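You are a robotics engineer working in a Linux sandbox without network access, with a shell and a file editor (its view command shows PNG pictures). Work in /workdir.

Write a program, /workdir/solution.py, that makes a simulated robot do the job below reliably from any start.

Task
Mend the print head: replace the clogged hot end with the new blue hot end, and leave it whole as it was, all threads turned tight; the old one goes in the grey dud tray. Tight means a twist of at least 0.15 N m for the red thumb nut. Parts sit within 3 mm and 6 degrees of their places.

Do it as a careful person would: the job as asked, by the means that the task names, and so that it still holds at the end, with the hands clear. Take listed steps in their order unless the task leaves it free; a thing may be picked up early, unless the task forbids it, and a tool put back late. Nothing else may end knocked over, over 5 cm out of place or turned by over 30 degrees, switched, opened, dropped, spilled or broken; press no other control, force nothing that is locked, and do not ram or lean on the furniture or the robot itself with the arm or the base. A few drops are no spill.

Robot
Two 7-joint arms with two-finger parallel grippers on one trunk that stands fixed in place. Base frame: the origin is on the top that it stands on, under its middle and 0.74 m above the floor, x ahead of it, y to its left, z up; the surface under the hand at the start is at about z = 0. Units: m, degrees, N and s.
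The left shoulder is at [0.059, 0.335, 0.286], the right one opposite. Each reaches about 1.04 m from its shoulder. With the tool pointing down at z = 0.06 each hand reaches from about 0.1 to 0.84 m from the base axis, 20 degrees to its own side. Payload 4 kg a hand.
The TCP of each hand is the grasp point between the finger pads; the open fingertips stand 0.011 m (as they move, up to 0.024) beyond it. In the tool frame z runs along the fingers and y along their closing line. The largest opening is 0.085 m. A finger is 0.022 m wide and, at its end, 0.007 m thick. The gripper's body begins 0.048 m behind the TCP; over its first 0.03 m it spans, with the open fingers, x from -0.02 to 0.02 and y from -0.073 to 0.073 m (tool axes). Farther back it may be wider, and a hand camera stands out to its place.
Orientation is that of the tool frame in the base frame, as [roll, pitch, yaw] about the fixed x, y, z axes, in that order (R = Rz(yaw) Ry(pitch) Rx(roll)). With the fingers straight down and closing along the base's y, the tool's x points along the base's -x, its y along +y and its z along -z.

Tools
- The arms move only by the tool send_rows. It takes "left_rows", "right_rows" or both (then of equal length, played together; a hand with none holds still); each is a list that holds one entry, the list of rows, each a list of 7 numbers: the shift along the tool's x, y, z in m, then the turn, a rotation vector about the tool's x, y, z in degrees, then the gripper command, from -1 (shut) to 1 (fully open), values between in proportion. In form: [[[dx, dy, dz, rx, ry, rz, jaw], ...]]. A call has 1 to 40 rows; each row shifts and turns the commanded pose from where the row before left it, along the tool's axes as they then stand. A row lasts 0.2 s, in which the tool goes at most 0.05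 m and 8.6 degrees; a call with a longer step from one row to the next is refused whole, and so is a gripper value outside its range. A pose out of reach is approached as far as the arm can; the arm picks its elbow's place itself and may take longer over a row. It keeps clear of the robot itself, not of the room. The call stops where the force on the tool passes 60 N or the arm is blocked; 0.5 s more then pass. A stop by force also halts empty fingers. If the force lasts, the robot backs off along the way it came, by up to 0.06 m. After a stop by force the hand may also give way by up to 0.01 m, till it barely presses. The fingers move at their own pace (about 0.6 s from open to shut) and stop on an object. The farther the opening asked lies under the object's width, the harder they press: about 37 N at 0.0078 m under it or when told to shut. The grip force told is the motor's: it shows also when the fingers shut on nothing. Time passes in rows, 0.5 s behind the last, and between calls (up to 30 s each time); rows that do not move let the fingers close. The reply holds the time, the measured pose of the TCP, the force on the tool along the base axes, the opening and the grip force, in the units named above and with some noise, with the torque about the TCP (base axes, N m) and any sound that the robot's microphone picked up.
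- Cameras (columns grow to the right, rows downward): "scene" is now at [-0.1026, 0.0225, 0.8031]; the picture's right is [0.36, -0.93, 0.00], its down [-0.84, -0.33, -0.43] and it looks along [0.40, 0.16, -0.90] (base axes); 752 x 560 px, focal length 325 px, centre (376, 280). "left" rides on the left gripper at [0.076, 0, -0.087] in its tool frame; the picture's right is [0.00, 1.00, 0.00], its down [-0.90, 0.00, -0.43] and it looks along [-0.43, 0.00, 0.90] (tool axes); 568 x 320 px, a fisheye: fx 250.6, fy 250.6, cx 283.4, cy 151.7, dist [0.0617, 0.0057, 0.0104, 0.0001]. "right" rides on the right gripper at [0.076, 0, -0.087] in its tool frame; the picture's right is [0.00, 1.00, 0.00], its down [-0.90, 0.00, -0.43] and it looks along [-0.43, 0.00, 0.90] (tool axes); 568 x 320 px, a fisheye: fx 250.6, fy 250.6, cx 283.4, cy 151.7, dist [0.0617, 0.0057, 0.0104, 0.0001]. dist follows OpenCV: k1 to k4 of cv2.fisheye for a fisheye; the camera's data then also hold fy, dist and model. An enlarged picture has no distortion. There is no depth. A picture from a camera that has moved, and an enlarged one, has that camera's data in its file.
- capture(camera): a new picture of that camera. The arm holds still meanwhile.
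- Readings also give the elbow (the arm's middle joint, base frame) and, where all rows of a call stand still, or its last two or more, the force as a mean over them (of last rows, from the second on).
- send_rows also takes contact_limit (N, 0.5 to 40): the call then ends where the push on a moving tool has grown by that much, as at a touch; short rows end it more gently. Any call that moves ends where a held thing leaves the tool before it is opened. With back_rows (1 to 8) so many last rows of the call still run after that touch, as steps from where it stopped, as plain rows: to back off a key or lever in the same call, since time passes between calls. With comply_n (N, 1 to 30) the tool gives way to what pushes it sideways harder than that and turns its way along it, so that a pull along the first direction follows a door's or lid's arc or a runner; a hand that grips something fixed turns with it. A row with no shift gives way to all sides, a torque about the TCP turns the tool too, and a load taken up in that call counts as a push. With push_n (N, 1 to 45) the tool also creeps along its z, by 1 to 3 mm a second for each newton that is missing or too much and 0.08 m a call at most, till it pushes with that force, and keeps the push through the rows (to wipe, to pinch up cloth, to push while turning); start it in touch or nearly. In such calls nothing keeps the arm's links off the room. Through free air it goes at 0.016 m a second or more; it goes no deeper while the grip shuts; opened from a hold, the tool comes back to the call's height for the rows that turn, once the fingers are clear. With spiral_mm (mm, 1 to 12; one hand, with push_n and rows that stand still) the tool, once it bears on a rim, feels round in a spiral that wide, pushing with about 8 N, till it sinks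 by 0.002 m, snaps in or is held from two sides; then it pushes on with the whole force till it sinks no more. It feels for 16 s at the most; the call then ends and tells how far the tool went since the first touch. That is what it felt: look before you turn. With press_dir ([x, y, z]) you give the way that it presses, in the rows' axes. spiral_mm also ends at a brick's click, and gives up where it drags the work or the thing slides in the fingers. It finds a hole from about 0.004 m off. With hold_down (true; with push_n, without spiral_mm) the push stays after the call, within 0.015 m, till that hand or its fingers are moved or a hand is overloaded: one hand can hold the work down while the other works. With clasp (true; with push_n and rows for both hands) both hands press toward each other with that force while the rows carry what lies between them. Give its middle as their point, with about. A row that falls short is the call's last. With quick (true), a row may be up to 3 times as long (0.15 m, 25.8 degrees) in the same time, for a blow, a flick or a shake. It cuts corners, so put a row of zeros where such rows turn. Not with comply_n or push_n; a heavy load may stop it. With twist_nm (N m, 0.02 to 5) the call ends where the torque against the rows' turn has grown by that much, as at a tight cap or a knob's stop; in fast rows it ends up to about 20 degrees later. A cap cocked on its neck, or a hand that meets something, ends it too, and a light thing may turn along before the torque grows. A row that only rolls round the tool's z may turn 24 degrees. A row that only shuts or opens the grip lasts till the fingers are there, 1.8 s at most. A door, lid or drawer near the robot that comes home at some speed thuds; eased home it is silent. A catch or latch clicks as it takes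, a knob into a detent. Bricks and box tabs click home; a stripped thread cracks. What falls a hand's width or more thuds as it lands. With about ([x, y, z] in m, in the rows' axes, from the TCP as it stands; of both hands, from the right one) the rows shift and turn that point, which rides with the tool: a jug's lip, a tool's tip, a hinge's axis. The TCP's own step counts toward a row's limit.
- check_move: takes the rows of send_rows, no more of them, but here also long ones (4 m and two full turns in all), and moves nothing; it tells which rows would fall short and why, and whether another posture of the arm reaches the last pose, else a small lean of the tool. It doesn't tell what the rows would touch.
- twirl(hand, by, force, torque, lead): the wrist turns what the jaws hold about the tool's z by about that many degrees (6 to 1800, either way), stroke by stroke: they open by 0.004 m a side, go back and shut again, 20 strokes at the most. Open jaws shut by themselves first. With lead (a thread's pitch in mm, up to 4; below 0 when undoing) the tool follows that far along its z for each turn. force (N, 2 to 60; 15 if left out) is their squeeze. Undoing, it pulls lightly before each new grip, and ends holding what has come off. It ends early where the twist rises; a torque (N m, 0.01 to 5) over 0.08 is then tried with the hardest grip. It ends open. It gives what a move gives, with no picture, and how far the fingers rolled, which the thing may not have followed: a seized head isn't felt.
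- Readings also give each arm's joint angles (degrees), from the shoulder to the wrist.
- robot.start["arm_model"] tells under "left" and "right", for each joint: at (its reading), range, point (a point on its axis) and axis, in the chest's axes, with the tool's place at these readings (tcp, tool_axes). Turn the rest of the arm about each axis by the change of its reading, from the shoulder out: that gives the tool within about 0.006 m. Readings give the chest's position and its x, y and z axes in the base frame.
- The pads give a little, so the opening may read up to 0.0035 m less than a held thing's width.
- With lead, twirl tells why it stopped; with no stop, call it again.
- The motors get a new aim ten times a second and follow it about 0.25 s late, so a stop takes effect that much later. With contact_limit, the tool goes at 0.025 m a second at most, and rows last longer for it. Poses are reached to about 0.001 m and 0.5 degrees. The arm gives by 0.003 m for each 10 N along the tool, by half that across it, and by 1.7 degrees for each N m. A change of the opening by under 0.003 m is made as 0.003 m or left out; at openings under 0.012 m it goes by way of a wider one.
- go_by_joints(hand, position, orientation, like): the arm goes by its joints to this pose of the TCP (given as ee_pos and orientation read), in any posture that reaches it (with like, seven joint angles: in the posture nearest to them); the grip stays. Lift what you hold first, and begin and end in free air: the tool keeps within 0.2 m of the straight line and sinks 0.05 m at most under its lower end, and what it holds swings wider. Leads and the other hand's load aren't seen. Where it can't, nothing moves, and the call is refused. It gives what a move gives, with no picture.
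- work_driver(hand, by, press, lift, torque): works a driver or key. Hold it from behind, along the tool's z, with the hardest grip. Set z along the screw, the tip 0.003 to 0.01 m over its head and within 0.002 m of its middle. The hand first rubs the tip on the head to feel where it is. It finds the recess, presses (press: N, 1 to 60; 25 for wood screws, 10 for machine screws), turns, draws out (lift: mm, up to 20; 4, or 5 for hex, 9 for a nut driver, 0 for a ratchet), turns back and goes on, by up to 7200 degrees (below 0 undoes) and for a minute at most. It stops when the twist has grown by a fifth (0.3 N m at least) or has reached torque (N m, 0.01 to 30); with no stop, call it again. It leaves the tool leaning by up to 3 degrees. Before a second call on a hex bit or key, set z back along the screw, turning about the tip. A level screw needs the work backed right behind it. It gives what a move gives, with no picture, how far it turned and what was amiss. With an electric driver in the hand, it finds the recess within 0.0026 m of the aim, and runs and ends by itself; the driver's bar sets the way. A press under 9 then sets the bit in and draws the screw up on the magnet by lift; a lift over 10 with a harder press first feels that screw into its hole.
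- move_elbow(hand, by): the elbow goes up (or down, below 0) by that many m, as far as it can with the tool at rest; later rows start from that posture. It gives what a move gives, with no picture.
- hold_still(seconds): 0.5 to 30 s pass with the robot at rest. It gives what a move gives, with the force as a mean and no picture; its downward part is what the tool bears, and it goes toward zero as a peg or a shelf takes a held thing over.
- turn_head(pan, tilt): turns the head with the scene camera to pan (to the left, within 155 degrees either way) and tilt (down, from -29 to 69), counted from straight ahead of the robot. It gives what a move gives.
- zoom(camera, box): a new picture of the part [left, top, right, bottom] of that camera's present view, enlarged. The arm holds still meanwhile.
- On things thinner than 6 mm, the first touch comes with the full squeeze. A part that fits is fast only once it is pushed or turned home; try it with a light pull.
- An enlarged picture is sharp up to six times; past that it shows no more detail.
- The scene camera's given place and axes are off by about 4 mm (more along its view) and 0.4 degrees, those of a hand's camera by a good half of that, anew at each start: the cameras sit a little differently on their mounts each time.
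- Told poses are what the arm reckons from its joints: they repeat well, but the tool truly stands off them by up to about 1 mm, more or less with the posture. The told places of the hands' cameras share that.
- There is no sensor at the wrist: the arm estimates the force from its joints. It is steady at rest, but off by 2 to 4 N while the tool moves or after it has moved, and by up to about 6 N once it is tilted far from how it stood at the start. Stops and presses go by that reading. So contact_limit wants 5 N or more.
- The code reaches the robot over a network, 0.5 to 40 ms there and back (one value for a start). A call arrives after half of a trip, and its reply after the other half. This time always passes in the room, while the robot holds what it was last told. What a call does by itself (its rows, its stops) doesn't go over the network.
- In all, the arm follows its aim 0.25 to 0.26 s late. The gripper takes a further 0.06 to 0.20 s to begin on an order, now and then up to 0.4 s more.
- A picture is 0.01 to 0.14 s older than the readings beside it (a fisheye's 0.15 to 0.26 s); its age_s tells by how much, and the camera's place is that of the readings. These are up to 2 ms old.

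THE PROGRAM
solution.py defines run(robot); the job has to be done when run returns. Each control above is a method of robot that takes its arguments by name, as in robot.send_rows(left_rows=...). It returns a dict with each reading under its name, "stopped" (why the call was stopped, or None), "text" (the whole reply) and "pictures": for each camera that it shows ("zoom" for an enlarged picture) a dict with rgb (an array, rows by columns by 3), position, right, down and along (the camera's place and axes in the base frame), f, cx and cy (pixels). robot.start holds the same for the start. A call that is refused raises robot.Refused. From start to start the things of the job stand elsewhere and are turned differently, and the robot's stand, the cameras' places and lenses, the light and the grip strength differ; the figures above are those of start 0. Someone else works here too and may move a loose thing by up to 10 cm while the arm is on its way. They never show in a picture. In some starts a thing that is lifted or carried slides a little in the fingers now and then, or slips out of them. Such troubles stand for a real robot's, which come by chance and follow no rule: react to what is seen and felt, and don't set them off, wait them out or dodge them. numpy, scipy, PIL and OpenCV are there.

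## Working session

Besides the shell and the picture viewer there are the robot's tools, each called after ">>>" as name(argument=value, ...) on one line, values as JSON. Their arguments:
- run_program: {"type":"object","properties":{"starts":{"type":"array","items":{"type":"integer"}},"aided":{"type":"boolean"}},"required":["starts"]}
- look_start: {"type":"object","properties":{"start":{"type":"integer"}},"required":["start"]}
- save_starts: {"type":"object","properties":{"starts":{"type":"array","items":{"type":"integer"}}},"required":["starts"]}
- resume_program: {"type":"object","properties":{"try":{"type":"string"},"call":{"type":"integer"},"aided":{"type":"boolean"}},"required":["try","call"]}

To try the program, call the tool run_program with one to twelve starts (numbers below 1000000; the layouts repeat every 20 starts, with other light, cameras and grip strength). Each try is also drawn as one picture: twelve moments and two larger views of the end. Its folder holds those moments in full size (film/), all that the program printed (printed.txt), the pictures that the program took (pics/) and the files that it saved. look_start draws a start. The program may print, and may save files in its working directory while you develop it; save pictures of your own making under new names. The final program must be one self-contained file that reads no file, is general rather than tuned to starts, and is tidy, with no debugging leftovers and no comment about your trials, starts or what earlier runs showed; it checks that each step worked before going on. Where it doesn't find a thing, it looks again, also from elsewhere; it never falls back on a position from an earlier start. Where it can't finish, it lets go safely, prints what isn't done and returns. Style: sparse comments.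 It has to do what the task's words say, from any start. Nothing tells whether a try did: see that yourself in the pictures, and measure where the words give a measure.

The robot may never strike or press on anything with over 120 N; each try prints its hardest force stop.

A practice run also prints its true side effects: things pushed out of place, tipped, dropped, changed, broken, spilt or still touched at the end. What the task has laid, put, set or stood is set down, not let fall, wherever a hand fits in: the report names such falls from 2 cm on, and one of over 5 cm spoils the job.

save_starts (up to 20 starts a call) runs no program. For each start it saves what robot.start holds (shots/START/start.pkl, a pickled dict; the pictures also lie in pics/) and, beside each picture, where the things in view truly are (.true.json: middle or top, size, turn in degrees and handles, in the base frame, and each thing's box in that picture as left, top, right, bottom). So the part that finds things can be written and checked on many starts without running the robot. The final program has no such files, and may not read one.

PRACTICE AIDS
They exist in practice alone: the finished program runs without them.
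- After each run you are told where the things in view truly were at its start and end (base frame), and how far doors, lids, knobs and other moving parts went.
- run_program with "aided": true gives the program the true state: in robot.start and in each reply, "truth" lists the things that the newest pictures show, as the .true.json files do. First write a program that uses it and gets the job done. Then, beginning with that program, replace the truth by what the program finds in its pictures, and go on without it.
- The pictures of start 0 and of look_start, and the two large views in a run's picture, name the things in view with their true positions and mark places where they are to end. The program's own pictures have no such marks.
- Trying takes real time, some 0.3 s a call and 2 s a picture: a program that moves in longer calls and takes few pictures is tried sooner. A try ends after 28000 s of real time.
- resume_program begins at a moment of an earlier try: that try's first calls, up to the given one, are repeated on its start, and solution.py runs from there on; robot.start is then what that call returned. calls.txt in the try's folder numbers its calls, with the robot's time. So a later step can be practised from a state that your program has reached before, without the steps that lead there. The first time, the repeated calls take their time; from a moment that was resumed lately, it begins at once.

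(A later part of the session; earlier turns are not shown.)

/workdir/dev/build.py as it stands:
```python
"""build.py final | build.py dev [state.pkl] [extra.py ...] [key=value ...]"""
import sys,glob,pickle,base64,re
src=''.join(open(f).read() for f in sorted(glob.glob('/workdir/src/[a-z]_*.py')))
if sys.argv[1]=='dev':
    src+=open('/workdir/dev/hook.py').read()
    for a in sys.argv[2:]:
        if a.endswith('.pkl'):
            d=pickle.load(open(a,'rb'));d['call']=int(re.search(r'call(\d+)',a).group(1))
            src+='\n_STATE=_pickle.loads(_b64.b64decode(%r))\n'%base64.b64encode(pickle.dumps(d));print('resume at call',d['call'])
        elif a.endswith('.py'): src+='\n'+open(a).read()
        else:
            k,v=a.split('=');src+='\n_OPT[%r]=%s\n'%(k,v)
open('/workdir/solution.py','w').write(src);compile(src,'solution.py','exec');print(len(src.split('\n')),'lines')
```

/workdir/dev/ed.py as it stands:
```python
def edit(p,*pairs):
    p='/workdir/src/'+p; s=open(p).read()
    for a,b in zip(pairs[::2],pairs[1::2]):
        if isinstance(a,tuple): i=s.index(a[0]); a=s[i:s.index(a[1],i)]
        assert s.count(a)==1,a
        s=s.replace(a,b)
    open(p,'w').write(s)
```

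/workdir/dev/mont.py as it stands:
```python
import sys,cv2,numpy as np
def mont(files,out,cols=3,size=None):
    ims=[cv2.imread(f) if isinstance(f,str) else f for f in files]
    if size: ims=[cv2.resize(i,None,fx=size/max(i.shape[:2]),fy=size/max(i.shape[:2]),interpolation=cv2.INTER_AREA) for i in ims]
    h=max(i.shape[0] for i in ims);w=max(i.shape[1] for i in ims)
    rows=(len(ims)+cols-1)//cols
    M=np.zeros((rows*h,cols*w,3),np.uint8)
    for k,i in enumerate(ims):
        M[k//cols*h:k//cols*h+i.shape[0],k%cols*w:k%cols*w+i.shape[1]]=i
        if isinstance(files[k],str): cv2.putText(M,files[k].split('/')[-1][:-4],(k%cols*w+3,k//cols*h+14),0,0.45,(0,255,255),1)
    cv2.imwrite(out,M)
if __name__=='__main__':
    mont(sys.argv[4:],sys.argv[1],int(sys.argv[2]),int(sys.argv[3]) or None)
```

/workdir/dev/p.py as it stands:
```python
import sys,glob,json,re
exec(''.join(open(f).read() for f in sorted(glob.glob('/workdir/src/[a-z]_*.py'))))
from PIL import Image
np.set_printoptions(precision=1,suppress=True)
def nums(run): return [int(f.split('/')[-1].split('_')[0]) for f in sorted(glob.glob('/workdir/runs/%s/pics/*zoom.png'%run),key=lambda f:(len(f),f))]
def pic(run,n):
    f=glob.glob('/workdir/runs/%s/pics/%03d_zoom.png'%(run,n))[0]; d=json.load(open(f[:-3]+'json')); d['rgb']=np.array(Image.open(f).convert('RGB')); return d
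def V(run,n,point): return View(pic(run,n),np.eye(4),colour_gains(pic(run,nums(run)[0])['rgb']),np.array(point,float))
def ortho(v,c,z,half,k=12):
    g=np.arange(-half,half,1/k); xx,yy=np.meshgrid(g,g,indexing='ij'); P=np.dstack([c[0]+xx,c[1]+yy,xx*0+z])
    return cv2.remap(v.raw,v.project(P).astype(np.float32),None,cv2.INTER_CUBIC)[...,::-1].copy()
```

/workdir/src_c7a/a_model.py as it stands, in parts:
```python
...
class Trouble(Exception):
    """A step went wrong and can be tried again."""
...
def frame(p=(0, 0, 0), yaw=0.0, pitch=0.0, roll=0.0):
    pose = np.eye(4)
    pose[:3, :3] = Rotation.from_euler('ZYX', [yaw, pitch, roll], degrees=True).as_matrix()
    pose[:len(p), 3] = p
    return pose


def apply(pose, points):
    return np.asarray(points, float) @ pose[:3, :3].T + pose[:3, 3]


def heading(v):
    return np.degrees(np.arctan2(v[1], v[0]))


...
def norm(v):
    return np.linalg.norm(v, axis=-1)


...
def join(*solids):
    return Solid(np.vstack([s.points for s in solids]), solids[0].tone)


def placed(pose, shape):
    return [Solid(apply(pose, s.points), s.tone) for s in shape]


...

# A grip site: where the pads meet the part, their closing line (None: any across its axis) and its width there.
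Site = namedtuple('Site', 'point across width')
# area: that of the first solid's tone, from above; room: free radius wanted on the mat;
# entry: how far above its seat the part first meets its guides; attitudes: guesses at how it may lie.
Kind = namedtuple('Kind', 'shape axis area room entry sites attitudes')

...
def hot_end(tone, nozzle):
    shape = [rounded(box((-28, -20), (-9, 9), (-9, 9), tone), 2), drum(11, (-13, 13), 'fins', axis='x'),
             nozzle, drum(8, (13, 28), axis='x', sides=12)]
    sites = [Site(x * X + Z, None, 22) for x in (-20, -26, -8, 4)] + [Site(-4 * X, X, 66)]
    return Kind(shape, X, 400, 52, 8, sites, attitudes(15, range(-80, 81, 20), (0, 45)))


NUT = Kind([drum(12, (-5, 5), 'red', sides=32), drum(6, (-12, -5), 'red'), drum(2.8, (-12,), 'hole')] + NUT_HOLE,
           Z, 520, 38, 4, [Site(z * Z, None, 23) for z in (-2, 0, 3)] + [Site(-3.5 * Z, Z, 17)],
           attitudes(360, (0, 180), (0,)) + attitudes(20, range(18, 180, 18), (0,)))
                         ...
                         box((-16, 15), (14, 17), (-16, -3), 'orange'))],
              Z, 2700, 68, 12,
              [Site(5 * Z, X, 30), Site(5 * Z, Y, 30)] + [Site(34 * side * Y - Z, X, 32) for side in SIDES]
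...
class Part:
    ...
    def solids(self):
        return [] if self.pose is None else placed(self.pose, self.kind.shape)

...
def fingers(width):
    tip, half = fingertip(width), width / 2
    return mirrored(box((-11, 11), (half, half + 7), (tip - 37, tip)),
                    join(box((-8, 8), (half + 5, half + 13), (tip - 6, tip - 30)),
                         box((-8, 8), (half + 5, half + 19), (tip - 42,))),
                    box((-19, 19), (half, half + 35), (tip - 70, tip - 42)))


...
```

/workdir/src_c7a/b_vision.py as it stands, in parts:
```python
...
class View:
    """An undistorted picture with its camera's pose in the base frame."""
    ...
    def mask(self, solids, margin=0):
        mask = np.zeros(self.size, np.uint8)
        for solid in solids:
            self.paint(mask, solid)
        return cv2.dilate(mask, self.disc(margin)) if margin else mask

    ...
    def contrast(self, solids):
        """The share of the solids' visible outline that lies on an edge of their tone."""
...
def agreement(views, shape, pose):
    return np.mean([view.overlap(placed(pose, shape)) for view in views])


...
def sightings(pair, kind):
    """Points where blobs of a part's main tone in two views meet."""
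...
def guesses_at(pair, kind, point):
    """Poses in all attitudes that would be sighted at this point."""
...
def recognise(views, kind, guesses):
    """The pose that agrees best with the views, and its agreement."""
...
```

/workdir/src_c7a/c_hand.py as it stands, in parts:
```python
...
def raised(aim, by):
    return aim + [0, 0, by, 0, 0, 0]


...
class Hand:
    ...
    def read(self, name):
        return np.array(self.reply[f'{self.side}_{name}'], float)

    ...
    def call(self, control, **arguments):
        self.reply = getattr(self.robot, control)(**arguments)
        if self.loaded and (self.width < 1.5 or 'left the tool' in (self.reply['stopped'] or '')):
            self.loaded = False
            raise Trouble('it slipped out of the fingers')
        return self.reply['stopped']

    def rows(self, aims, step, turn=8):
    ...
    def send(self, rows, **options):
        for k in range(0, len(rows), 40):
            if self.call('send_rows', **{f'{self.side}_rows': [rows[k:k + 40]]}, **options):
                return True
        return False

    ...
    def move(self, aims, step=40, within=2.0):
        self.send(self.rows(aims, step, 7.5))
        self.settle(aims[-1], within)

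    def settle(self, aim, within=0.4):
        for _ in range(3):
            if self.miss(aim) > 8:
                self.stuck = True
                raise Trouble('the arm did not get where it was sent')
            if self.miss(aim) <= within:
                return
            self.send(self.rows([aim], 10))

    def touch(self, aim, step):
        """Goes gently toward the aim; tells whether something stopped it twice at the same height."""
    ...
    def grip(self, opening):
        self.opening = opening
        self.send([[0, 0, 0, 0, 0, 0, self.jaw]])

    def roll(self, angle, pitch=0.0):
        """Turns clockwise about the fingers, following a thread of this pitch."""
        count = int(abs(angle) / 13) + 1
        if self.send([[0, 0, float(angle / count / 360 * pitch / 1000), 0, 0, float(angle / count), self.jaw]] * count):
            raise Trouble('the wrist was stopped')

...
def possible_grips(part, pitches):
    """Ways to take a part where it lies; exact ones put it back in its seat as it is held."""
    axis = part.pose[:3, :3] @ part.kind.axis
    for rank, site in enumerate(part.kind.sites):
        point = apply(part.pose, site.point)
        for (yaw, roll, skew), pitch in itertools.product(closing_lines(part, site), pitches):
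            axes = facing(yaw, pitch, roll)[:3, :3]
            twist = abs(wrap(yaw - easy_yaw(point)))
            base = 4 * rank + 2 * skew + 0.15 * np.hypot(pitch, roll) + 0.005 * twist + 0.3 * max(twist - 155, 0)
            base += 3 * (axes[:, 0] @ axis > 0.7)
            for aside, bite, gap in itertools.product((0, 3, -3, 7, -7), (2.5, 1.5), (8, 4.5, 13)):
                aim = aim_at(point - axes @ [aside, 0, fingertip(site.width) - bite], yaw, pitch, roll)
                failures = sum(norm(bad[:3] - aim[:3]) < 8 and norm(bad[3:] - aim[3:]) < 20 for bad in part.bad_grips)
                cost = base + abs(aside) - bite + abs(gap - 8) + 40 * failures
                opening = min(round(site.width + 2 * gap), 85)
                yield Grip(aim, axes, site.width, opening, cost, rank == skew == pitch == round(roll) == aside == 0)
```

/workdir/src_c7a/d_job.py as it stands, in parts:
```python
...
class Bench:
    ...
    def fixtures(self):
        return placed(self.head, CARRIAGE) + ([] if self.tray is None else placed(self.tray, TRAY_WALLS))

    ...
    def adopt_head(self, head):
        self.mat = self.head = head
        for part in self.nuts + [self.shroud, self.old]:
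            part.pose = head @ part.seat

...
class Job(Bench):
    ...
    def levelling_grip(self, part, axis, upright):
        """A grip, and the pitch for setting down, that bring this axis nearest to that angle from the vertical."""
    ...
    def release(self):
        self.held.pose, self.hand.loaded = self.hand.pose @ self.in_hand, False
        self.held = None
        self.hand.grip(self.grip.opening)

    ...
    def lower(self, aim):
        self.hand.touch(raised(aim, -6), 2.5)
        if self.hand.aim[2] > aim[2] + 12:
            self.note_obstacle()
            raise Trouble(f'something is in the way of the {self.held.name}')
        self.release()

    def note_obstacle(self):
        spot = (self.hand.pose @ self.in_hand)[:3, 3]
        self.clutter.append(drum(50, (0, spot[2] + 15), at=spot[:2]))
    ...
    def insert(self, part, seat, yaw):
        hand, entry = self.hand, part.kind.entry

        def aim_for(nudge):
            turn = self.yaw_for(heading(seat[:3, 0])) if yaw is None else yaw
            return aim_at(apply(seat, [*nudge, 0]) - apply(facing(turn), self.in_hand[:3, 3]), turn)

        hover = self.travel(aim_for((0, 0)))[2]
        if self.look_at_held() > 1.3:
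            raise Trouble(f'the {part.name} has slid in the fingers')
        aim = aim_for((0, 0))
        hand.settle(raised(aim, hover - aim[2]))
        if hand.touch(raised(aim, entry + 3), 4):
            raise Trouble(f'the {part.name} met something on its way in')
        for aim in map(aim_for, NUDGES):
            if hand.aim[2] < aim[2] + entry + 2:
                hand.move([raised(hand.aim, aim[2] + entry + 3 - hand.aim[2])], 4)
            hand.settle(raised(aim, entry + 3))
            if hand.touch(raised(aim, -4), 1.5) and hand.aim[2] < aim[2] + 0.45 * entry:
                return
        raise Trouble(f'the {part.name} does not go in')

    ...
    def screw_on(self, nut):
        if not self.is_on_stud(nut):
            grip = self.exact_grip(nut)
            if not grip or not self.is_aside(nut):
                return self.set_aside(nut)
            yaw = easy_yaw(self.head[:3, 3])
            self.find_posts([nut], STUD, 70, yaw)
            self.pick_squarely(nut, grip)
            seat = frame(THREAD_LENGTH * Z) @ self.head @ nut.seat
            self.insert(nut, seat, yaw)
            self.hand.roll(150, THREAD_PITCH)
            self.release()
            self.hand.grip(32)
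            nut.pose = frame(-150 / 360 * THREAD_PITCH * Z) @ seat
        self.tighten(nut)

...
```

```bash
cd /workdir; cat dev/vis.py | head -30; cat > dev/e14.py <<'E'
exec(open('/workdir/dev/p.py').read())
import pickle
np.set_printoptions(precision=2,suppress=True)
ref=pickle.load(open('runs/035_start1753/views.pkl','rb'))
ns=nums('035_start1753')[1:]
d=ref[-5]; corr=d['corr']; gains=d['gains']
off=np.mean([r['told'][:3,3]-np.array(pic('035_start1753',n)['position'])*1000 for r,n in zip(ref,ns)],axis=0); print('off',off,len(ref),len(ns))
def W(n,point,run='034_start1753'):
    p=pic(run,n); p['position']=np.array(p['position'])+off/1000
    return View(p,corr,gains,np.array(point,float))
def P(T):
    e=Rotation.from_matrix(T[:3,:3]).as_euler('ZYX',degrees=True); return '%s ypr %s'%(T[:3,3],e)
pt=[310.5,129,22.6]
for run,nn in (('034_start1753',(478,481)),):
    vs=[W(n,pt,run) for n in nn]
    pose,score=recognise(vs,NUT,[frame(pt)]); print('rec',P(pose),score)
    if score<0.83:
        g=list(guesses_at(vs,NUT,sightings(vs,NUT)[0]))+[pose]
        pose,score=recognise(vs,NUT,g); print('rec2',P(pose),score)
    level=fit(vs,NUT.shape,frame(pose[:3,3],heading(pose[:3,0])),LEVEL,(2,)+FINE); print('level',P(level),agreement(vs,NUT.shape,level))
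    flat=fit(vs,NUT.shape,frame((22.6-level[2,3])*Z)@level,FLAT,FINE); print('flat',P(flat),agreement(vs,NUT.shape,flat),'need',score-0.35*(1-score))
v=W(484,[331,70,58]); post=frame([331,69.5,0.6]); s=fit([v],STUD,post,SHIFT,(3,2)+FINE); print('stud',s[:3,3],v.contrast(placed(s,STUD)))
mount=inv(d['pose'])@d['told']
for n in (496,500):
    p=pic('034_start1753',n); v=W(n,[310,129,22] if n==496 else [331,70,90])
    tcp=v.told@inv(mount); print(n,'tcp',tcp[:3,3])
    v.hidden=v.mask(placed(tcp,fingers(22.6)),1)
    for z in (-20,-18.6,-17.2,-16):
        g=tcp@DOWN@frame([0,0,z])
        f=fit([v],NUT.shape,g,SHIFT,(3,1.5)+FINE); print('  z',z,(inv(tcp@DOWN)@f)[:3,3],f[:3,3],v.contrast(placed(f,NUT.shape)))
    f=fit([v],NUT.shape,f,(1,1,1,0,0,0),FINE*4); print('  free',(inv(tcp@DOWN)@f)[:3,3])
E
python dev/e14.py
```

```text
import sys,json,glob,pickle,time
sys.path.insert(0,'/workdir/dev')
from mont import mont
for f in sorted(glob.glob('/workdir/src/[a-z]_*.py')): exec(open(f).read())
np.set_printoptions(precision=2,suppress=True,linewidth=200)
def loadpic(path):
    p=json.load(open(path[:-4]+'.json'))
    p=dict(p);p['rgb']=cv2.imread(path)[...,::-1].copy()
    return p
def views_of(run):
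    D=pickle.load(open(f'/workdir/runs/{run}/views.pkl','rb'))
    fs=sorted(glob.glob(f'/workdir/runs/{run}/pics/*_zoom.png'),key=lambda f:int(f.split('/')[-1].split('_')[0]))
    return {d['n']:dict(d,file=f) for d,f in zip(D[::-1],fs[::-1])}
def V(run,n,D={}):
    if run not in D: D[run]=views_of(run)
    d=D[run][n];p=loadpic(d['file'])
    if 'told' in d: p['position']=d['told'][:3,3]/1000
    v=View(p,d['corr'],d['gains'],d['point'])
    v.hidden=v.mask(placed(d['pose'],fingers(d['w'])),1);v.d=d
    return v
def draw(v,solids,img=None,gain=1.0,col=(0,255,255),crop=None,size=400):
    img=np.clip(v.rgb[...,::-1]*gain,0,255).astype(np.uint8).copy() if img is None else img
    k=1;o=np.zeros(2)
    if crop:
        c=v.project(np.vstack([s.points for s in solids]).mean(0));h=crop*v.mm;k=size/2/h;o=c-h
        img=cv2.warpAffine(img,np.array([[k,0,-o[0]*k],[0,k,-o[1]*k]]),(size,size),flags=cv2.INTER_CUBIC)
    if col:
      for s in solids:
        h=cv2.convexHull(((v.project(s.points)-o)*k).astype(np.float32))
        cv2.polylines(img,[np.round(h*16).astype(np.int32)],True,col,1,cv2.LINE_AA,4)
off [-0.16  0.14 -0.24] 58 58
rec [310.71 128.02  23.17] ypr [ -0.5  -11.49  -8.76] 0.8081660779185305
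rec2 [310.71 128.04  23.1 ] ypr [-146.95    4.79   13.02] 0.8077951838669457
level [310.35 128.46  22.34] ypr [-145.1    0.     0. ] 0.8163453979427793
flat [310.32 128.4   22.6 ] ypr [-144.47    0.      0.  ] 0.8120539460509184 need 0.7405234982203768
stud [332.76  68.99   0.6 ] 1.0
496 tcp [310.78 126.61  39.78]
  z -20 [  0.47  -0.2  -20.  ] [310.33 126.31  19.78] 0.8216862582850937
  z -18.6 [ -0.77  -0.2  -18.6 ] [310.95 127.38  21.18] 1.0
  z -17.2 [ -1.87  -0.2  -17.2 ] [311.51 128.34  22.58] 1.0
  z -16 [ -2.78  -0.21 -16.  ] [311.96 129.13  23.78] 1.0
  free [ -2.61  -0.2  -16.23]
500 tcp [331.74  68.09 109.08]
  z -20 [  0.96  -0.05 -20.  ] [331.24  67.32  89.08] 0.5039502010327079
  z -18.6 [ -0.42  -0.09 -18.6 ] [331.98  68.48  90.48] 0.5784594150899401
  z -17.2 [ -1.76  -0.15 -17.2 ] [332.69  69.62  91.88] 0.6265106111857305
  z -16 [ -2.82  -0.19 -16.01] [333.25  70.51  93.08] 0.5963832357530682
  free [  1.2   -0.05 -20.23]
```

```bash
cd /workdir
cat > solution.py <<'E'
import numpy as np
np.set_printoptions(precision=1, suppress=True)
def run(robot):
    p = [None]
    def go(tag, rows, **k):
        r = robot.send_rows(right_rows=[[[*(np.array(d) / 1000).tolist(), 0, 0, 0, -1] for d in rows]], **k)
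        q = np.array(r['right_ee_pos']) * 1000
        if p[0] is not None:
            c, s = np.cos(np.radians(55.5)), np.sin(np.radians(55.5))
            d = q - p[0]
            print(tag, np.sum(rows, axis=0), '->', np.array([c * d[0] + s * d[1], s * d[0] - c * d[1], -d[2]]))
        p[0] = q
    O = (0, 0, 0)
    go('up', [(0, 0, -5)] * 4)
    go('zero', [O]); go('zero', [O])
    for a in (0.3, 0.3, -0.3, 0.3, -0.7, 0.7, -0.7, 1.5, -1.5, -1.5):
        go('x', [(a, 0, 0)])
    for a in (0.5, -0.5, 0.5, 0.5, -1):
        go('y', [(0, a, 0)])
    for a in (0.5, -0.5, 0.5, 0.5, -1):
        go('z', [(0, 0, a)])
    for a in (0.7, -0.7, 0.7, -0.7):
        go('x+wait', [(a, 0, 0), O, O, O])
    for a in (0.7, -0.7, 0.7, -0.7):
        go('x slow', [(a / 4, 0, 0)] * 4)
    for a in (0.7, -0.7, 0.7, -0.7):
        go('x lim', [(a, 0, 0)], contact_limit=6)
E
```

```text
(no output)
```

>>> resume_program(try="034_start1753", call=459, aided=true)

```text
start 1753: the program ran to its end; ended at 787 s after 35 calls; force stops 0; side effects: ph nut0 is still touched; picture: runs/038_start1753/film.png
truly, at the start (base frame, m): new blue hot end middle [0.458, -0.158, 0.021], turned -97.0 degrees; orange fan shroud middle [0.319, 0.03, 0.054], turned -90.0 degrees; red thumb nut middle [0.33, 0.07, 0.065], turned -90.0 degrees; red thumb nut middle [0.33, -0.01, 0.065], turned -90.0 degrees; clogged hot end middle [0.326, 0.03, 0.041], turned -90.0 degrees; dud tray top [0.385, 0.205, 0.014], turned -90.0 degrees; print head leaflet middle [0.609, -0.051, 0.133], turned -90.0 degrees; grey dud tray middle [0.385, 0.205, 0.023], turned -90.0 degrees; print head carriage middle [0.346, 0.03, 0.044], turned -90.0 degrees; print head board middle [0.35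, 0.03, 0.015], turned -90.0 degrees
truly, at the end (base frame, m): new blue hot end middle [0.327, 0.031, 0.041], turned -90.0 degrees; orange fan shroud middle [0.32, 0.03, 0.054], turned -90.0 degrees; red thumb nut middle [0.33, 0.07, 0.093], turned 125.0 degrees; red thumb nut middle [0.328, -0.075, 0.019], turned 137.0 degrees; clogged hot end middle [0.389, 0.206, 0.025], turned 180.0 degrees; dud tray top [0.385, 0.205, 0.014], turned -90.0 degrees; print head carriage middle [0.346, 0.03, 0.044], turned -90.0 degrees; print head board middle [0.35, 0.03, 0.015], turned -90.0 degrees; grey dud tray middle [0.385, 0.205, 0.023], turned -90.0 degrees; print head leaflet middle [0.609, -0.051, 0.133], turned -90.0 degrees
zero [0 0 0] -> [-0.1 -0.   0.4]
zero [0 0 0] -> [ 0.  0. -0.]
x [0.3 0.  0. ] -> [ 1.5  0.2 -0. ]
x [0.3 0.  0. ] -> [-0.4 -0.3 -0.2]
x [-0.3  0.   0. ] -> [ 0.  0. -0.]
x [0.3 0.  0. ] -> [0.  0.  0.1]
x [-0.7  0.   0. ] -> [ 0.   0.  -0.1]
x [0.7 0.  0. ] -> [ 0.  0. -0.]
x [-0.7  0.   0. ] -> [ 0.  0. -0.]
x [1.5 0.  0. ] -> [1.1 0.2 0.1]
x [-1.5  0.   0. ] -> [-1.4  0.6 -0.1]
x [-1.5  0.   0. ] -> [-1.4 -0.6 -0. ]
y [0.  0.5 0. ] -> [-0.7  0.9 -0. ]
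y [ 0.  -0.5  0. ] -> [ 0.1 -0.1 -0. ]
y [0.  0.5 0. ] -> [0.  0.  0.1]
y [0.  0.5 0. ] -> [ 0.   0.  -0.1]
y [ 0 -1  0] -> [ 0.  0. -0.]
z [0.  0.  0.5] -> [ 0.  0. -0.]
z [ 0.   0.  -0.5] -> [ 0.  0. -0.]
z [0.  0.  0.5] -> [ 0.  0. -0.]
z [0.  0.  0.5] -> [ 1.  -0.5  1.2]
z [ 0  0 -1] -> [-0.6 -0.3 -1.4]
x+wait [0.7 0.  0. ] -> [0.  0.  0.1]
x+wait [-0.7  0.   0. ] -> [ 0.  0. -0.]
x+wait [0.7 0.  0. ] -> [ 0.  0. -0.]
x+wait [-0.7  0.   0. ] -> [ 0.  0. -0.]
x slow [0.7 0.  0. ] -> [ 0.  0. -0.]
x slow [-0.7  0.   0. ] -> [ 0.  0. -0.]
x slow [0.7 0.  0. ] -> [ 0.  0. -0.]
x slow [-0.7  0.   0. ] -> [ 0.  0. -0.]
x lim [0.7 0.  0. ] -> [ 0.  0. -0.]
x lim [-0.7  0.   0. ] -> [ 0.  0. -0.]
x lim [0.7 0.  0. ] -> [ 0.  0. -0.]
x lim [-0.7  0.   0. ] -> [ 0.  0. -0.]
```

```bash
cd /workdir; python dev/build.py final >/dev/null; cat >> solution.py <<'E'

def run(robot):
    robot.start = dict(robot.start, pictures={'right': dict(position=[0,0,0], right=X, down=Y, along=Z)})
    hand = Hand(robot, 'right'); hand.opening = 0
    base = raised(hand.aim * UPRIGHT, 30)
    hand.send(hand.rows([base], 10))
    rng = np.random.default_rng(1)
    for gain in (1.0, 0.6, 0.35):
        E = []
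        for k in range(14):
            aim = base + [*rng.uniform(-25, 25, 2), rng.uniform(0, 20), rng.uniform(-20, 20), 0, 0]
            hand.send(hand.rows([aim], 25, 7.5))
            e = []
            for i in range(6):
                d = hand.aim - aim
                e.append((norm(d[:2]), abs(d[2]), norm(d[3:])))
                if i < 5:
                    hand.send(hand.rows([hand.aim - gain * d], 10))
            E.append(e)
        E = np.array(E)
        np.save('E%d.npy' % (gain * 100), E)
        print(gain, 'xy rms', np.sqrt((E[..., 0] ** 2).mean(0)).round(2), 'max', E[..., 0].max(0).round(1), 'z', np.sqrt((E[..., 1] ** 2).mean(0)).round(2), 'deg', np.sqrt((E[..., 2] ** 2).mean(0)).round(2))
E
```

```text
(no output)
```

>>> resume_program(try="034_start1753", call=459, aided=true)

```text
start 1753: the program ran to its end; ended at 949 s after 253 calls; force stops 0; side effects: ph nut0 is still touched; picture: runs/039_start1753/film.png
truly, at the start (base frame, m): new blue hot end middle [0.458, -0.158, 0.021], turned -97.0 degrees; orange fan shroud middle [0.319, 0.03, 0.054], turned -90.0 degrees; red thumb nut middle [0.33, 0.07, 0.065], turned -90.0 degrees; red thumb nut middle [0.33, -0.01, 0.065], turned -90.0 degrees; clogged hot end middle [0.326, 0.03, 0.041], turned -90.0 degrees; dud tray top [0.385, 0.205, 0.014], turned -90.0 degrees; print head leaflet middle [0.609, -0.051, 0.133], turned -90.0 degrees; grey dud tray middle [0.385, 0.205, 0.023], turned -90.0 degrees; print head carriage middle [0.346, 0.03, 0.044], turned -90.0 degrees; print head board middle [0.35, 0.03, 0.015], turned -90.0 degrees
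truly, at the end (base frame, m): new blue hot end middle [0.327, 0.031, 0.041], turned -90.0 degrees; orange fan shroud middle [0.32, 0.03, 0.054], turned -90.0 degrees; red thumb nut middle [0.332, 0.062, 0.111], turned 142.0 degrees; red thumb nut middle [0.328, -0.075, 0.019], turned 137.0 degrees; clogged hot end middle [0.389, 0.206, 0.025], turned 180.0 degrees; dud tray top [0.385, 0.205, 0.014], turned -90.0 degrees; print head carriage middle [0.346, 0.03, 0.044], turned -90.0 degrees; print head board middle [0.35, 0.03, 0.015], turned -90.0 degrees; grey dud tray middle [0.385, 0.205, 0.023], turned -90.0 degrees; print head leaflet middle [0.609, -0.051, 0.133], turned -90.0 degrees
1.0 xy rms [0.69 0.7  0.64 0.71 0.65 0.59] max [1.3 1.4 1.2 1.3 1.2 1. ] z [0.58 0.58 0.4  0.56 0.46 0.32] deg [0.36 0.29 0.41 0.39 0.37 0.35]
0.6 xy rms [0.68 0.49 0.63 0.62 0.53 0.66] max [1.3 0.9 1.  1.1 0.8 1.1] z [0.53 0.42 0.36 0.35 0.42 0.42] deg [0.26 0.27 0.26 0.33 0.31 0.37]
0.35 xy rms [0.55 0.53 0.48 0.41 0.39 0.39] max [0.9 0.8 0.8 0.8 0.8 0.7] z [0.63 0.47 0.4  0.55 0.4  0.32] deg [0.42 0.29 0.3  0.27 0.27 0.26]
```

```bash
cd /workdir; python dev/build.py final >/dev/null; cat >> solution.py <<'E'

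def run(robot):
    np.set_printoptions(precision=1, suppress=True)
    robot.start = dict(robot.start, pictures={'right': dict(position=[0,0,0], right=X, down=Y, along=Z)})
    hand = Hand(robot, 'right'); hand.opening = 0
    def truth():
        t = hand.reply['truth']; t = t.get('things', t) if isinstance(t, dict) else t
        return [(np.round(np.array(x['centre']) * 1000).astype(int).tolist(), x['tilt']) for x in t if x['name'] in ('red thumb nut', 'print head carriage') and x['centre'][1] > 0]
    seat = np.array([330.4, 67.9, 91.3, hand.aim[3], 0, 0])
    for off in ((0, 0), (1.2, 0), (0, -2), (-2.5, 1), (1.5, 2), (0, 0)):
        hand.move([raised(hand.aim, 100 - hand.aim[2])], 4)
        aim = seat + [*off, 0, 0, 0, 0]
        hand.settle(raised(aim, 8))
        hand.touch(raised(aim, -4), 1.5)
        print(off, 'touch', (hand.aim - seat)[:3], truth())
        t = hand.reply['clock']
        hand.call('send_rows', right_rows=[[[0, 0, 0, 0, 0, 0, -1]] * 3], push_n=8, spiral_mm=4)
        print('   spiral', (hand.aim - seat), '%.1f s' % (hand.reply['clock'] - t), truth(), hand.reply['stopped'], hand.reply['text'].split('tilt:')[-1][14:].replace('\n', ' | ')[:260])
E
```

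```text
(no output)
```

>>> resume_program(try="034_start1753", call=459, aided=true)

```text
start 1753: the program crashed; ended at 782 s after 8 calls; force stops 0; side effects: ph nut0 is still touched; picture: runs/040_start1753/film.png
truly, at the start (base frame, m): new blue hot end middle [0.458, -0.158, 0.021], turned -97.0 degrees; orange fan shroud middle [0.319, 0.03, 0.054], turned -90.0 degrees; red thumb nut middle [0.33, 0.07, 0.065], turned -90.0 degrees; red thumb nut middle [0.33, -0.01, 0.065], turned -90.0 degrees; clogged hot end middle [0.326, 0.03, 0.041], turned -90.0 degrees; dud tray top [0.385, 0.205, 0.014], turned -90.0 degrees; print head leaflet middle [0.609, -0.051, 0.133], turned -90.0 degrees; grey dud tray middle [0.385, 0.205, 0.023], turned -90.0 degrees; print head carriage middle [0.346, 0.03, 0.044], turned -90.0 degrees; print head board middle [0.35, 0.03, 0.015], turned -90.0 degrees
truly, at the end (base frame, m): new blue hot end middle [0.326, 0.03, 0.042], turned -89.0 degrees; orange fan shroud middle [0.318, 0.029, 0.055], turned -89.0 degrees; red thumb nut middle [0.328, 0.07, 0.072], turned 123.0 degrees; red thumb nut middle [0.328, -0.074, 0.019], turned 137.0 degrees; clogged hot end middle [0.389, 0.206, 0.025], turned 180.0 degrees; dud tray top [0.385, 0.205, 0.014], turned -90.0 degrees; print head carriage middle [0.345, 0.03, 0.046], turned -89.0 degrees; print head board middle [0.35, 0.03, 0.015], turned -90.0 degrees; grey dud tray middle [0.385, 0.205, 0.023], turned -90.0 degrees; print head leaflet middle [0.609, -0.051, 0.133], turned -90.0 degrees
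(0, 0) touch [ 0.2 -0.1  0.2] [([330, 70, 70], 0), ([346, 30, 44], 0)]
   spiral [-1.   0.  -0.9 -0.6  0.1  0.4] 17.1 s [([329, 70, 70], 1), ([346, 30, 44], 0)] None 
Traceback (most recent call last):
  File "solution.py", line 1363, in run
    hand.move([raised(hand.aim, 100 - hand.aim[2])], 4)
    ~~~~~~~~~^^^^^^^^^^^^^^^^^^^^^^^^^^^^^^^^^^^^^^^^^^
  File "solution.py", line 592, in move
    self.settle(aims[-1], within)
    ~~~~~~~~~~~^^^^^^^^^^^^^^^^^^
  File "solution.py", line 598, in settle
    raise Trouble('the arm did not get where it was sent')
<run_path>.Trouble: the arm did not get where it was sent
```

```bash
cd /workdir
python - <<'E'
exec(open('dev/ed.py').read())
edit('c_hand.py',
'''    def settle(self, aim, within=0.4):
        for _ in range(3):
            if self.miss(aim) > 8:
                self.stuck = True
                raise Trouble('the arm did not get where it was sent')
            if self.miss(aim) <= within:
                return
            self.send(self.rows([aim], 10))
''',
'''    def settle(self, aim, within=0.45):
        """Closes in on the aim; a small error is taken in parts, since the joints stick and then jump."""
        for _ in range(4):
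            miss = self.miss(aim)
            if miss > 8:
                self.stuck = True
                raise Trouble('the arm did not get where it was sent')
            if miss <= within:
                return
            self.send(self.rows([self.aim + (aim - self.aim) * (1 if miss > 1.6 else 0.4)], 10))
''')
E
python dev/build.py final >/dev/null; cat >> solution.py <<'E'

def run(robot):
    np.set_printoptions(precision=1, suppress=True)
    robot.start = dict(robot.start, pictures={'right': dict(position=[0,0,0], right=X, down=Y, along=Z)})
    hand = Hand(robot, 'right'); hand.opening = 0
    def truth():
        t = hand.reply['truth']; t = t.get('things', t) if isinstance(t, dict) else t
        return [(np.round(np.array(x['centre']) * 1000).astype(int).tolist(), x['tilt']) for x in t if x['name'] in ('red thumb nut', 'print head carriage') and x['centre'][1] > 0]
    seat = np.array([330.4, 67.9, 91.3, hand.aim[3], 0, 0])
    for off in ((0, 0), (0.8, 0), (0, -0.8), (-0.8, 0), (0, 0.8), (1.4, 0), (0, -1.4), (-1.4, 0), (0, 1.4), (2, 0), (0, -2), (-2, 0), (0, 2), (2.6, 0), (0, -2.6), (0, 0)):
        hand.send(hand.rows([raised(hand.aim, 100 - hand.aim[2])], 4))
        if hand.aim[2] < 98.5:
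            print('STUCK', hand.aim, hand.reply['stopped'], hand.read('wrist_force'), truth()); return
        aim = seat + [*off, 0, 0, 0, 0]
        hand.settle(raised(aim, 8))
        before = (hand.aim - seat)[:2]
        hand.touch(raised(aim, -4), 1.5)
        print(off, before, 'touch', (hand.aim - seat)[:3], truth())
E
```

```text
(no output)
```

>>> resume_program(try="034_start1753", call=459, aided=true)

```text
start 1753: the program ran to its end; ended at 860 s after 95 calls; force stops 0; side effects: ph nut0 is still touched; picture: runs/041_start1753/film.png
truly, at the start (base frame, m): new blue hot end middle [0.458, -0.158, 0.021], turned -97.0 degrees; orange fan shroud middle [0.319, 0.03, 0.054], turned -90.0 degrees; red thumb nut middle [0.33, 0.07, 0.065], turned -90.0 degrees; red thumb nut middle [0.33, -0.01, 0.065], turned -90.0 degrees; clogged hot end middle [0.326, 0.03, 0.041], turned -90.0 degrees; dud tray top [0.385, 0.205, 0.014], turned -90.0 degrees; print head leaflet middle [0.609, -0.051, 0.133], turned -90.0 degrees; grey dud tray middle [0.385, 0.205, 0.023], turned -90.0 degrees; print head carriage middle [0.346, 0.03, 0.044], turned -90.0 degrees; print head board middle [0.35, 0.03, 0.015], turned -90.0 degrees
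truly, at the end (base frame, m): new blue hot end middle [0.327, 0.029, 0.041], turned -89.0 degrees; orange fan shroud middle [0.319, 0.029, 0.054], turned -89.0 degrees; red thumb nut middle [0.331, 0.071, 0.074], turned 123.0 degrees; red thumb nut middle [0.328, -0.075, 0.019], turned 137.0 degrees; clogged hot end middle [0.389, 0.206, 0.025], turned 180.0 degrees; dud tray top [0.385, 0.205, 0.014], turned -90.0 degrees; print head carriage middle [0.346, 0.03, 0.044], turned -90.0 degrees; print head board middle [0.35, 0.03, 0.015], turned -90.0 degrees; grey dud tray middle [0.385, 0.205, 0.023], turned -90.0 degrees; print head leaflet middle [0.609, -0.051, 0.133], turned -90.0 degrees
(0, 0) [0.4 0.6] touch [ 0.2  0.1 -0.1] [([330, 70, 70], 0), ([346, 30, 44], 0)]
(0.8, 0) [0.7 0. ] touch [0.9 0.  3.1] [([331, 70, 74], 0), ([346, 30, 44], 0)]
(0, -0.8) [-0.3 -0.5] touch [ 1.2 -0.8  4. ] [([332, 69, 74], 1), ([346, 29, 44], 0)]
(-0.8, 0) [-0.8 -0.2] touch [-0.3 -0.4  0.1] [([330, 70, 70], 0), ([346, 30, 44], 0)]
(0, 0.8) [0.6 0.9] touch [-0.1  0.1 -0.2] [([330, 70, 70], 0), ([346, 30, 44], 0)]
(1.4, 0) [1.2 0.2] touch [1.4 0.  3. ] [([332, 71, 73], 0), ([346, 30, 44], 0)]
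(0, -1.4) [-0.4 -1.1] touch [-0.2 -0.4 -0.2] [([330, 70, 70], 0), ([346, 30, 44], 0)]
(-1.4, 0) [-1.   0.5] touch [-0.7 -0.5  0. ] [([330, 69, 70], 0), ([346, 30, 44], 0)]
(0, 1.4) [-0.3  1.7] touch [-0.1  1.7  3.4] [([330, 72, 74], 2), ([346, 30, 44], 0)]
(2, 0) [ 2.1 -0.2] touch [2.5 0.3 3.3] [([333, 70, 74], 2), ([346, 30, 44], 0)]
(0, -2) [ 0.3 -2.6] touch [-0.6 -0.9 -0.3] [([330, 69, 70], 0), ([346, 30, 44], 0)]
(-2, 0) [-2.   0.4] touch [-1.9  0.2  3.1] [([328, 71, 74], 1), ([346, 30, 44], 0)]
(0, 2) [0.2 2.3] touch [0.3 1.9 3.2] [([331, 72, 74], 2), ([346, 30, 44], 0)]
(2.6, 0) [2.6 0.4] touch [2.7 0.  3.3] [([333, 70, 74], 2), ([346, 30, 44], 0)]
(0, -2.6) [-0.1 -2.5] touch [ 0.  -1.1 -0.2] [([330, 69, 70], 0), ([346, 29, 44], 0)]
(0, 0) [0.3 0.2] touch [0.3 0.6 3.2] [([331, 71, 74], 1), ([346, 30, 44], 0)]
```

```bash
cd /workdir; python - <<'E'
exec(open('dev/ed.py').read())
edit('d_job.py',
"hand.aim[2] < aim[2] + 0.45 * entry:", "hand.aim[2] < aim[2] + entry / 2 - 1:",
'''            self.hand.roll(150, THREAD_PITCH)
            self.release()
            self.hand.grip(32)
            nut.pose = frame(-150 / 360 * THREAD_PITCH * Z) @ seat
''','''            self.release()
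            self.hand.grip(32)
            nut.pose = seat
''')
E
cat dev/cases.py | head -60; cat dev/drops.py; cat dev/toss.py; grep -h "=insert" runs/0[23]*/log.txt | wc -l; python - <<'E'
import glob,re,collections
D=collections.defaultdict(list)
for f in sorted(glob.glob('/workdir/runs/0*/log.txt')):
    for l in open(f):
        if ' insert ' in l and '!!' not in l: name=l.split('insert ')[1][:3]
        m=re.search(r'=insert dz (\S+)',l)
        if m: D[name].append(float(m.group(1)))
for k,v in D.items(): print(k,len(v),min(v),max(v))
E
```

```text
"""collects recognition cases from the logs: views of each inspect with the truth"""
exec(open('/workdir/dev/vis.py').read())
import re
KINDS={'red thumb nut':NUT,'orange fan shroud':SHROUD,'clogged hot end':OLD_END,'new blue hot end':NEW_END}
NAME={'nut':'red thumb nut','shroud':'orange fan shroud','clogged':'clogged hot end','new':'new blue hot end'}
def cases(run):
    D=views_of(run); ns=sorted(D); L=open(f'/workdir/runs/{run}/log.txt').read().split('\n'); out=[]
    for i,l in enumerate(L):
        if '=inspect' in l:
            n=int(l.split()[0]); prev=max([int(x.split()[0]) for x in L[:i] if x[:4].strip().isdigit() and int(x.split()[0])<n])
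            vs=[k for k in ns if prev<k<=n]
            nxt=[x for x in L[i:] if '=locate' in x or '!! locate' in x]
            if not nxt or len(vs)<2: continue
            name=[v for k,v in NAME.items() if k in nxt[0]]
            if not name: continue
            ts=[t for t in D[vs[0]]['truth'] if t['name']==name[0] and 'centre' in t]
            if not ts: continue
            t=min(ts,key=lambda t:norm((np.array(t['centre'])*1000-D[vs[0]]['point'])[:2]))
            if norm((np.array(t['centre'])*1000-D[vs[0]]['point'])[:2])<55: out.append((run,vs,name[0],t))
    return out
if __name__=='__main__':
    C=[];seen=set()
    for r in sorted(glob.glob('/workdir/runs/'+sys.argv[1]+'*')):
        for c in cases(r.split('/')[-1]):
            key=(c[0],c[2],tuple(c[3]['centre']),c[3]['tilt'])
            if key not in seen: seen.add(key);C.append(c)
    pickle.dump(C,open('/workdir/v/cases%s.pkl'%sys.argv[1],'wb'))
    print(len(C)); print([(i,c[0][9:],c[1][0],len(c[1]),c[2][:7],c[3]['tilt']) for i,c in enumerate(C) if c[3]['tilt']>3])

import random as _random
_move = Hand.move
def _movef(self, aims, step=40, within=2.0):
    job = _S['job']
    if self.loaded and step == 25:
        rng = _S.setdefault('rng', _random.Random(int(job.head[1, 3] * 1000)))
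        done = _S.setdefault('drops', {})
        dist = [norm((a[:3] - job.head[:3, 3])[:2]) for a in aims]
        if done.get(_S['step'], 0) < _OPT.get('drops', 1) and min(dist) < 70 and _S['step'] in _OPT.get('at', range(20)):
            done[_S['step']] = done.get(_S['step'], 0) + 1
            lim = rng.choice(_OPT.get('lim', [60, 85, 120]))
            ks = [k for k, d in enumerate(dist) if d < max(lim, min(dist) + 1)]
            k = rng.choice(ks)
            rows = self.rows(aims[:k + 1], step, 7.5)
            jaw = (self.width + 6) / 42.5 - 1
            rows[-1][6] = jaw
            self.loaded = False
            self.send(rows + [[0] * 6 + [jaw]] * 2)
            _log('DROP', job.held.name, 'at', _p(inv(job.head) @ self.pose @ job.in_hand))
            self.loaded = True
            self.grip(0)
            self.loaded = False
            raise Trouble('injected drop, width %.1f' % self.width)
    return _move(self, aims, step, within)
Hand.move = _movef
if _OPT.get('notight'):
    Job.tighten = lambda self, nut: self.tight.add(nut)

import random as _random
def _toss(job, part, rng):
    hand = job.hand
    job.recover(); job.locate(part)
    p = rng.choice([-30, 30, -45]); rank = rng.choice([0, 1]) if part.kind is SHROUD else 0
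    one = Part(part.name, part.kind._replace(sites=part.kind.sites[rank:rank + 1]), (0, 0, 0)); one.pose = part.pose
    found = None
    for pp in (p, -p, p / 2, 0):
        found = job.feasible(part, [(g,) for g in sorted(possible_grips(one, (pp,)), key=lambda g: g.cost)[:60]])
        if found: break
    if not found: return
    job.pick(part, found[0])
    for _ in range(60):
        spot = apply(job.mat, [rng.uniform(20, 90), rng.uniform(-190, -110), 0])
        aim = aim_at(np.array([*spot[:2], rng.uniform(70, 100)]), rng.uniform(-180, 180), -np.sign(pp or 1) * rng.uniform(40, 70), rng.uniform(-15, 15))
        if is_easy(aim) and abs(aim[3] - easy_yaw(aim)) < 120 and job.terrain().clearance(apply(tool(aim), gripper(60)), 8) > 10 and hand.can_reach(aim): break
    else: return job.park(pp)
    job.travel(aim)
    _log('TOSS', part.name, _p(hand.pose @ job.in_hand))
    hand.loaded = False; hand.grip(70); job.recover()
def _steps(self):
    allsteps = list(_steps0(self))
    yield from allsteps[:6]
    rng = _random.Random(0)
    for k, part in enumerate([self.shroud] * 4 + [self.new] * 2):
        def toss(part=part, k=k):
            rng.seed(int(self.head[1, 3] * 1000) + k)
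            try: _toss(self, part, rng)
            except Trouble as e: _log('toss failed', e)
            return True
        yield 'toss', toss
        yield 'right ' + part.name, functools.partial(self.achieve, part, lambda p: self.is_aside(p) and self.exact_grip(p) and p.pose[2, 2] > 0, self.set_aside)
_steps0 = Job.steps
Job.steps = _steps
TRIES = 9
64
new 24 -0.43 2.87
fan 23 -0.8 2.17
lef 22 -1.2 0.1
rig 19 -1.2 -0.3
```

```bash
cd /workdir; python - <<'E'
exec(open('dev/ed.py').read())
edit('d_job.py', "hand.aim[2] < aim[2] + entry / 2 - 1:", "hand.aim[2] < aim[2] + part.kind.slack:")
edit('a_model.py',
'''# entry: how far above its seat the part first meets its guides; attitudes: guesses at how it may lie.
Kind = namedtuple('Kind', 'shape axis area room entry sites attitudes')''',
'''# entry: how far above its seat the part first meets its guides; slack: from where on it counts as in;
# attitudes: guesses at how it may lie.
Kind = namedtuple('Kind', 'shape axis area room entry slack sites attitudes')''',
"Kind(shape, X, 400, 52, 8, sites,", "Kind(shape, X, 400, 52, 8, 3.6, sites,",
"Z, 520, 38, 4, [Site", "Z, 520, 38, 4, 1, [Site",
"Z, 2700, 68, 12,", "Z, 2700, 68, 12, 5.4,")
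E
cat > dev/pocket.py <<'E'
import sys,glob,pickle,time
exec(''.join(open(f).read() for f in sorted(glob.glob('/workdir/src/[a-z]_*.py'))))
np.set_printoptions(precision=1,suppress=True)
class R:
    start=pickle.load(open('/workdir/shots/13/start.pkl','rb'))
job=Job(R()); job.hand.can_reach=lambda aim: True
head=frame((330,30,0)); job.adopt_head(head); job.new.pose=job.old.pose; job.old.pose=None
job.tray=frame((385,205,0)); job.nuts[1].pose=frame((330,-75,22)); nut=job.nuts[0]
def hulls(solids): return [ConvexHull(s.points).equations for s in solids if np.ptp(s.points,axis=0).min()>0]
H=hulls(job.fixtures()+job.shroud.solids()+job.new.solids())
def hits(P): return any(((P@e[:,:3].T+e[:,3]).max(axis=1)<-0.3).any() for e in H)
def ok(pose,shroud):
    nut.pose=pose; job.shroud.pose=head@job.shroud.seat if shroud else None
    try: g,p=job.levelling_grip(nut,pose[:3,2],0); return g
    except Trouble: return None
if __name__=='__main__':
    for dx in (-1,0,1):
        pose=head@frame((26.5+dx,33,38),0,-90); t=time.time()
        print('case',[(lambda g: g and g.aim)(ok(pose,s)) for s in (1,0)],time.time()-t)
    rng=np.random.default_rng(0); res=[]
    while len(res)<int(sys.argv[1]):
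        att=rng.choice(['up','down','side','side']); xy=rng.uniform([-45,15],[70,55])
        o=frame((),rng.uniform(0,360),{'up':0,'down':180,'side':90}[att])
        pose=head@frame((*xy,26-apply(o,nut.skin)[:,2].min()))@o
        if hits(apply(pose,nut.skin)): continue
        a=ok(pose,1) is not None; b=a or ok(pose,0) is not None
        res.append((att,a,b)); print(att,xy,round(heading(o[:3,2])),a,b,flush=True)
    print(np.mean([r[1:] for r in res],axis=0)*100)
E
time python dev/pocket.py 60
```

```text
case [None, None] 3.5950870513916016
case [None, None] 3.5256965160369873
case [None, None] 3.555201768875122
side [-44.7  49.3] 12 True True
side [-10.5  31.9] 10 False False
up [32.1 40.9] 0 False True
side [-29.5  43.9] -171 True True
side [-18.9  39.9] 30 False True
down [-31.8  44.2] -26 False True
side [-43.3  49.5] -7 True True
side [39.2 39.6] 10 False False
side [-43.2  45.3] -175 True True
side [22.4 37.2] -69 False False
side [32.1 43.6] 60 False False
side [-22.7  36. ] -172 False True
side [-34.8  54.3] -154 True True
side [21.4 39.1] -14 False False
up [-36.7  35. ] 0 True True
up [27.9 34.9] 0 False False
side [-40.4  43.5] -155 True True
side [-35.1  42.8] 118 True True
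side [-24.8  42. ] 131 False True
side [-43.6  43.5] -102 True True
side [21.1 30.8] -3 False False
side [-27.5  38.6] -109 False True
side [22.3 34.1] 92 False False
up [-19.   46.1] 0 False True
side [21.4 36.4] -118 False True
down [-32.4  40. ] 149 False False
side [-18.6  42.8] -110 False True
side [-27.   43.5] -56 True True
side [28.3 42. ] -159 False True
side [30.5 42.5] -149 False True
side [-31.7  41.8] 2 True True
up [24.2 46.6] 0 False True
down [19.6 38.9] -51 False False
side [39.  37.6] -8 False False
side [23.5 29.2] -95 False False
up [-43.6  52.2] 0 True True
side [-35.4  41.3] -102 True True
up [21.2 32. ] 0 False False
up [-24.3  45.9] 0 False True
down [-39.7  47.4] -33 False True
down [-25.   30.4] 105 False False
down [17.7 32.6] -124 False False
side [36.2 42.2] -84 False True
side [20.4 35.1] -134 False False
down [-36.2  45.8] 44 False True
up [19.5 46.8] 0 False True
side [33.7 38.6] -122 False True
up [-32.1  45.8] 0 True True
up [-32.7  37.7] 0 False True
side [18.8 30.5] -88 False False
side [-31.3  47.7] 124 True True
up [17.9 29.8] 0 False False
up [-26.   36.6] 0 False True
up [-35.5  40.5] 0 True True
side [17.7 23.9] -107 False False
side [30.6 39.3] 11 False True
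side [12.3 28.2] 125 False False
side [26.7 36.6] 26 False False
side [21.9 32. ] -123 False False
up [16.1 31.7] 0 False False
[26.7 61.7]
real	3m22.108s
user	3m21.536s
sys	0m0.576s
```

```bash
cd /workdir; python - <<'E'
exec(open('dev/ed.py').read())
edit('a_model.py',
'''# A grip site: where the pads meet the part, their closing line (None: any across its axis) and its width there.
Site = namedtuple('Site', 'point across width')''',
'''# A grip site: where the pads meet the part, their closing line (None: any across its axis), its width there,
# and how far the fingertips go beyond that point.
Site = namedtuple('Site', 'point across width bite', defaults=[2.5])''',
'''Z, 520, 38, 4, 1, [Site(z * Z, None, 23) for z in (-2, 0, 3)] + [Site(-3.5 * Z, Z, 17)],''',
'''Z, 520, 38, 4, 1, [Site(z * Z, None, 23) for z in (-2, 0, 3)]
           + [Site(-3.5 * Z, Z, 17), Site(-10 * Z, None, 12), Site(0 * Z, Z, 10, -6.5)],''')
edit('c_hand.py',
"itertools.product((0, 3, -3, 7, -7), (2.5, 1.5), (8, 4.5, 13)):",
"itertools.product((0, 3, -3, 7, -7), (site.bite, site.bite - 1), (8, 4.5, 13)):",
"cost = base + abs(aside) - bite + abs(gap - 8)", "cost = base + abs(aside) - bite + abs(gap - 8)")
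E
time python dev/pocket.py 60 | grep -v "True$"
```

```text
case [None, None] 5.9204325675964355
case [None, None] 5.61701512336731
case [None, None] 5.743949890136719
side [-10.5  31.9] 10 False False
up [27.9 34.9] 0 False False
side [21.1 30.8] -3 False False
side [23.5 29.2] -95 False False
up [21.2 32. ] 0 False False
down [17.7 32.6] -124 False False
side [18.8 30.5] -88 False False
up [17.9 29.8] 0 False False
side [17.7 23.9] -107 False False
side [12.3 28.2] 125 False False
up [16.1 31.7] 0 False False
[38.3 81.7]
real	4m14.713s
user	4m13.472s
sys	0m0.575s
```

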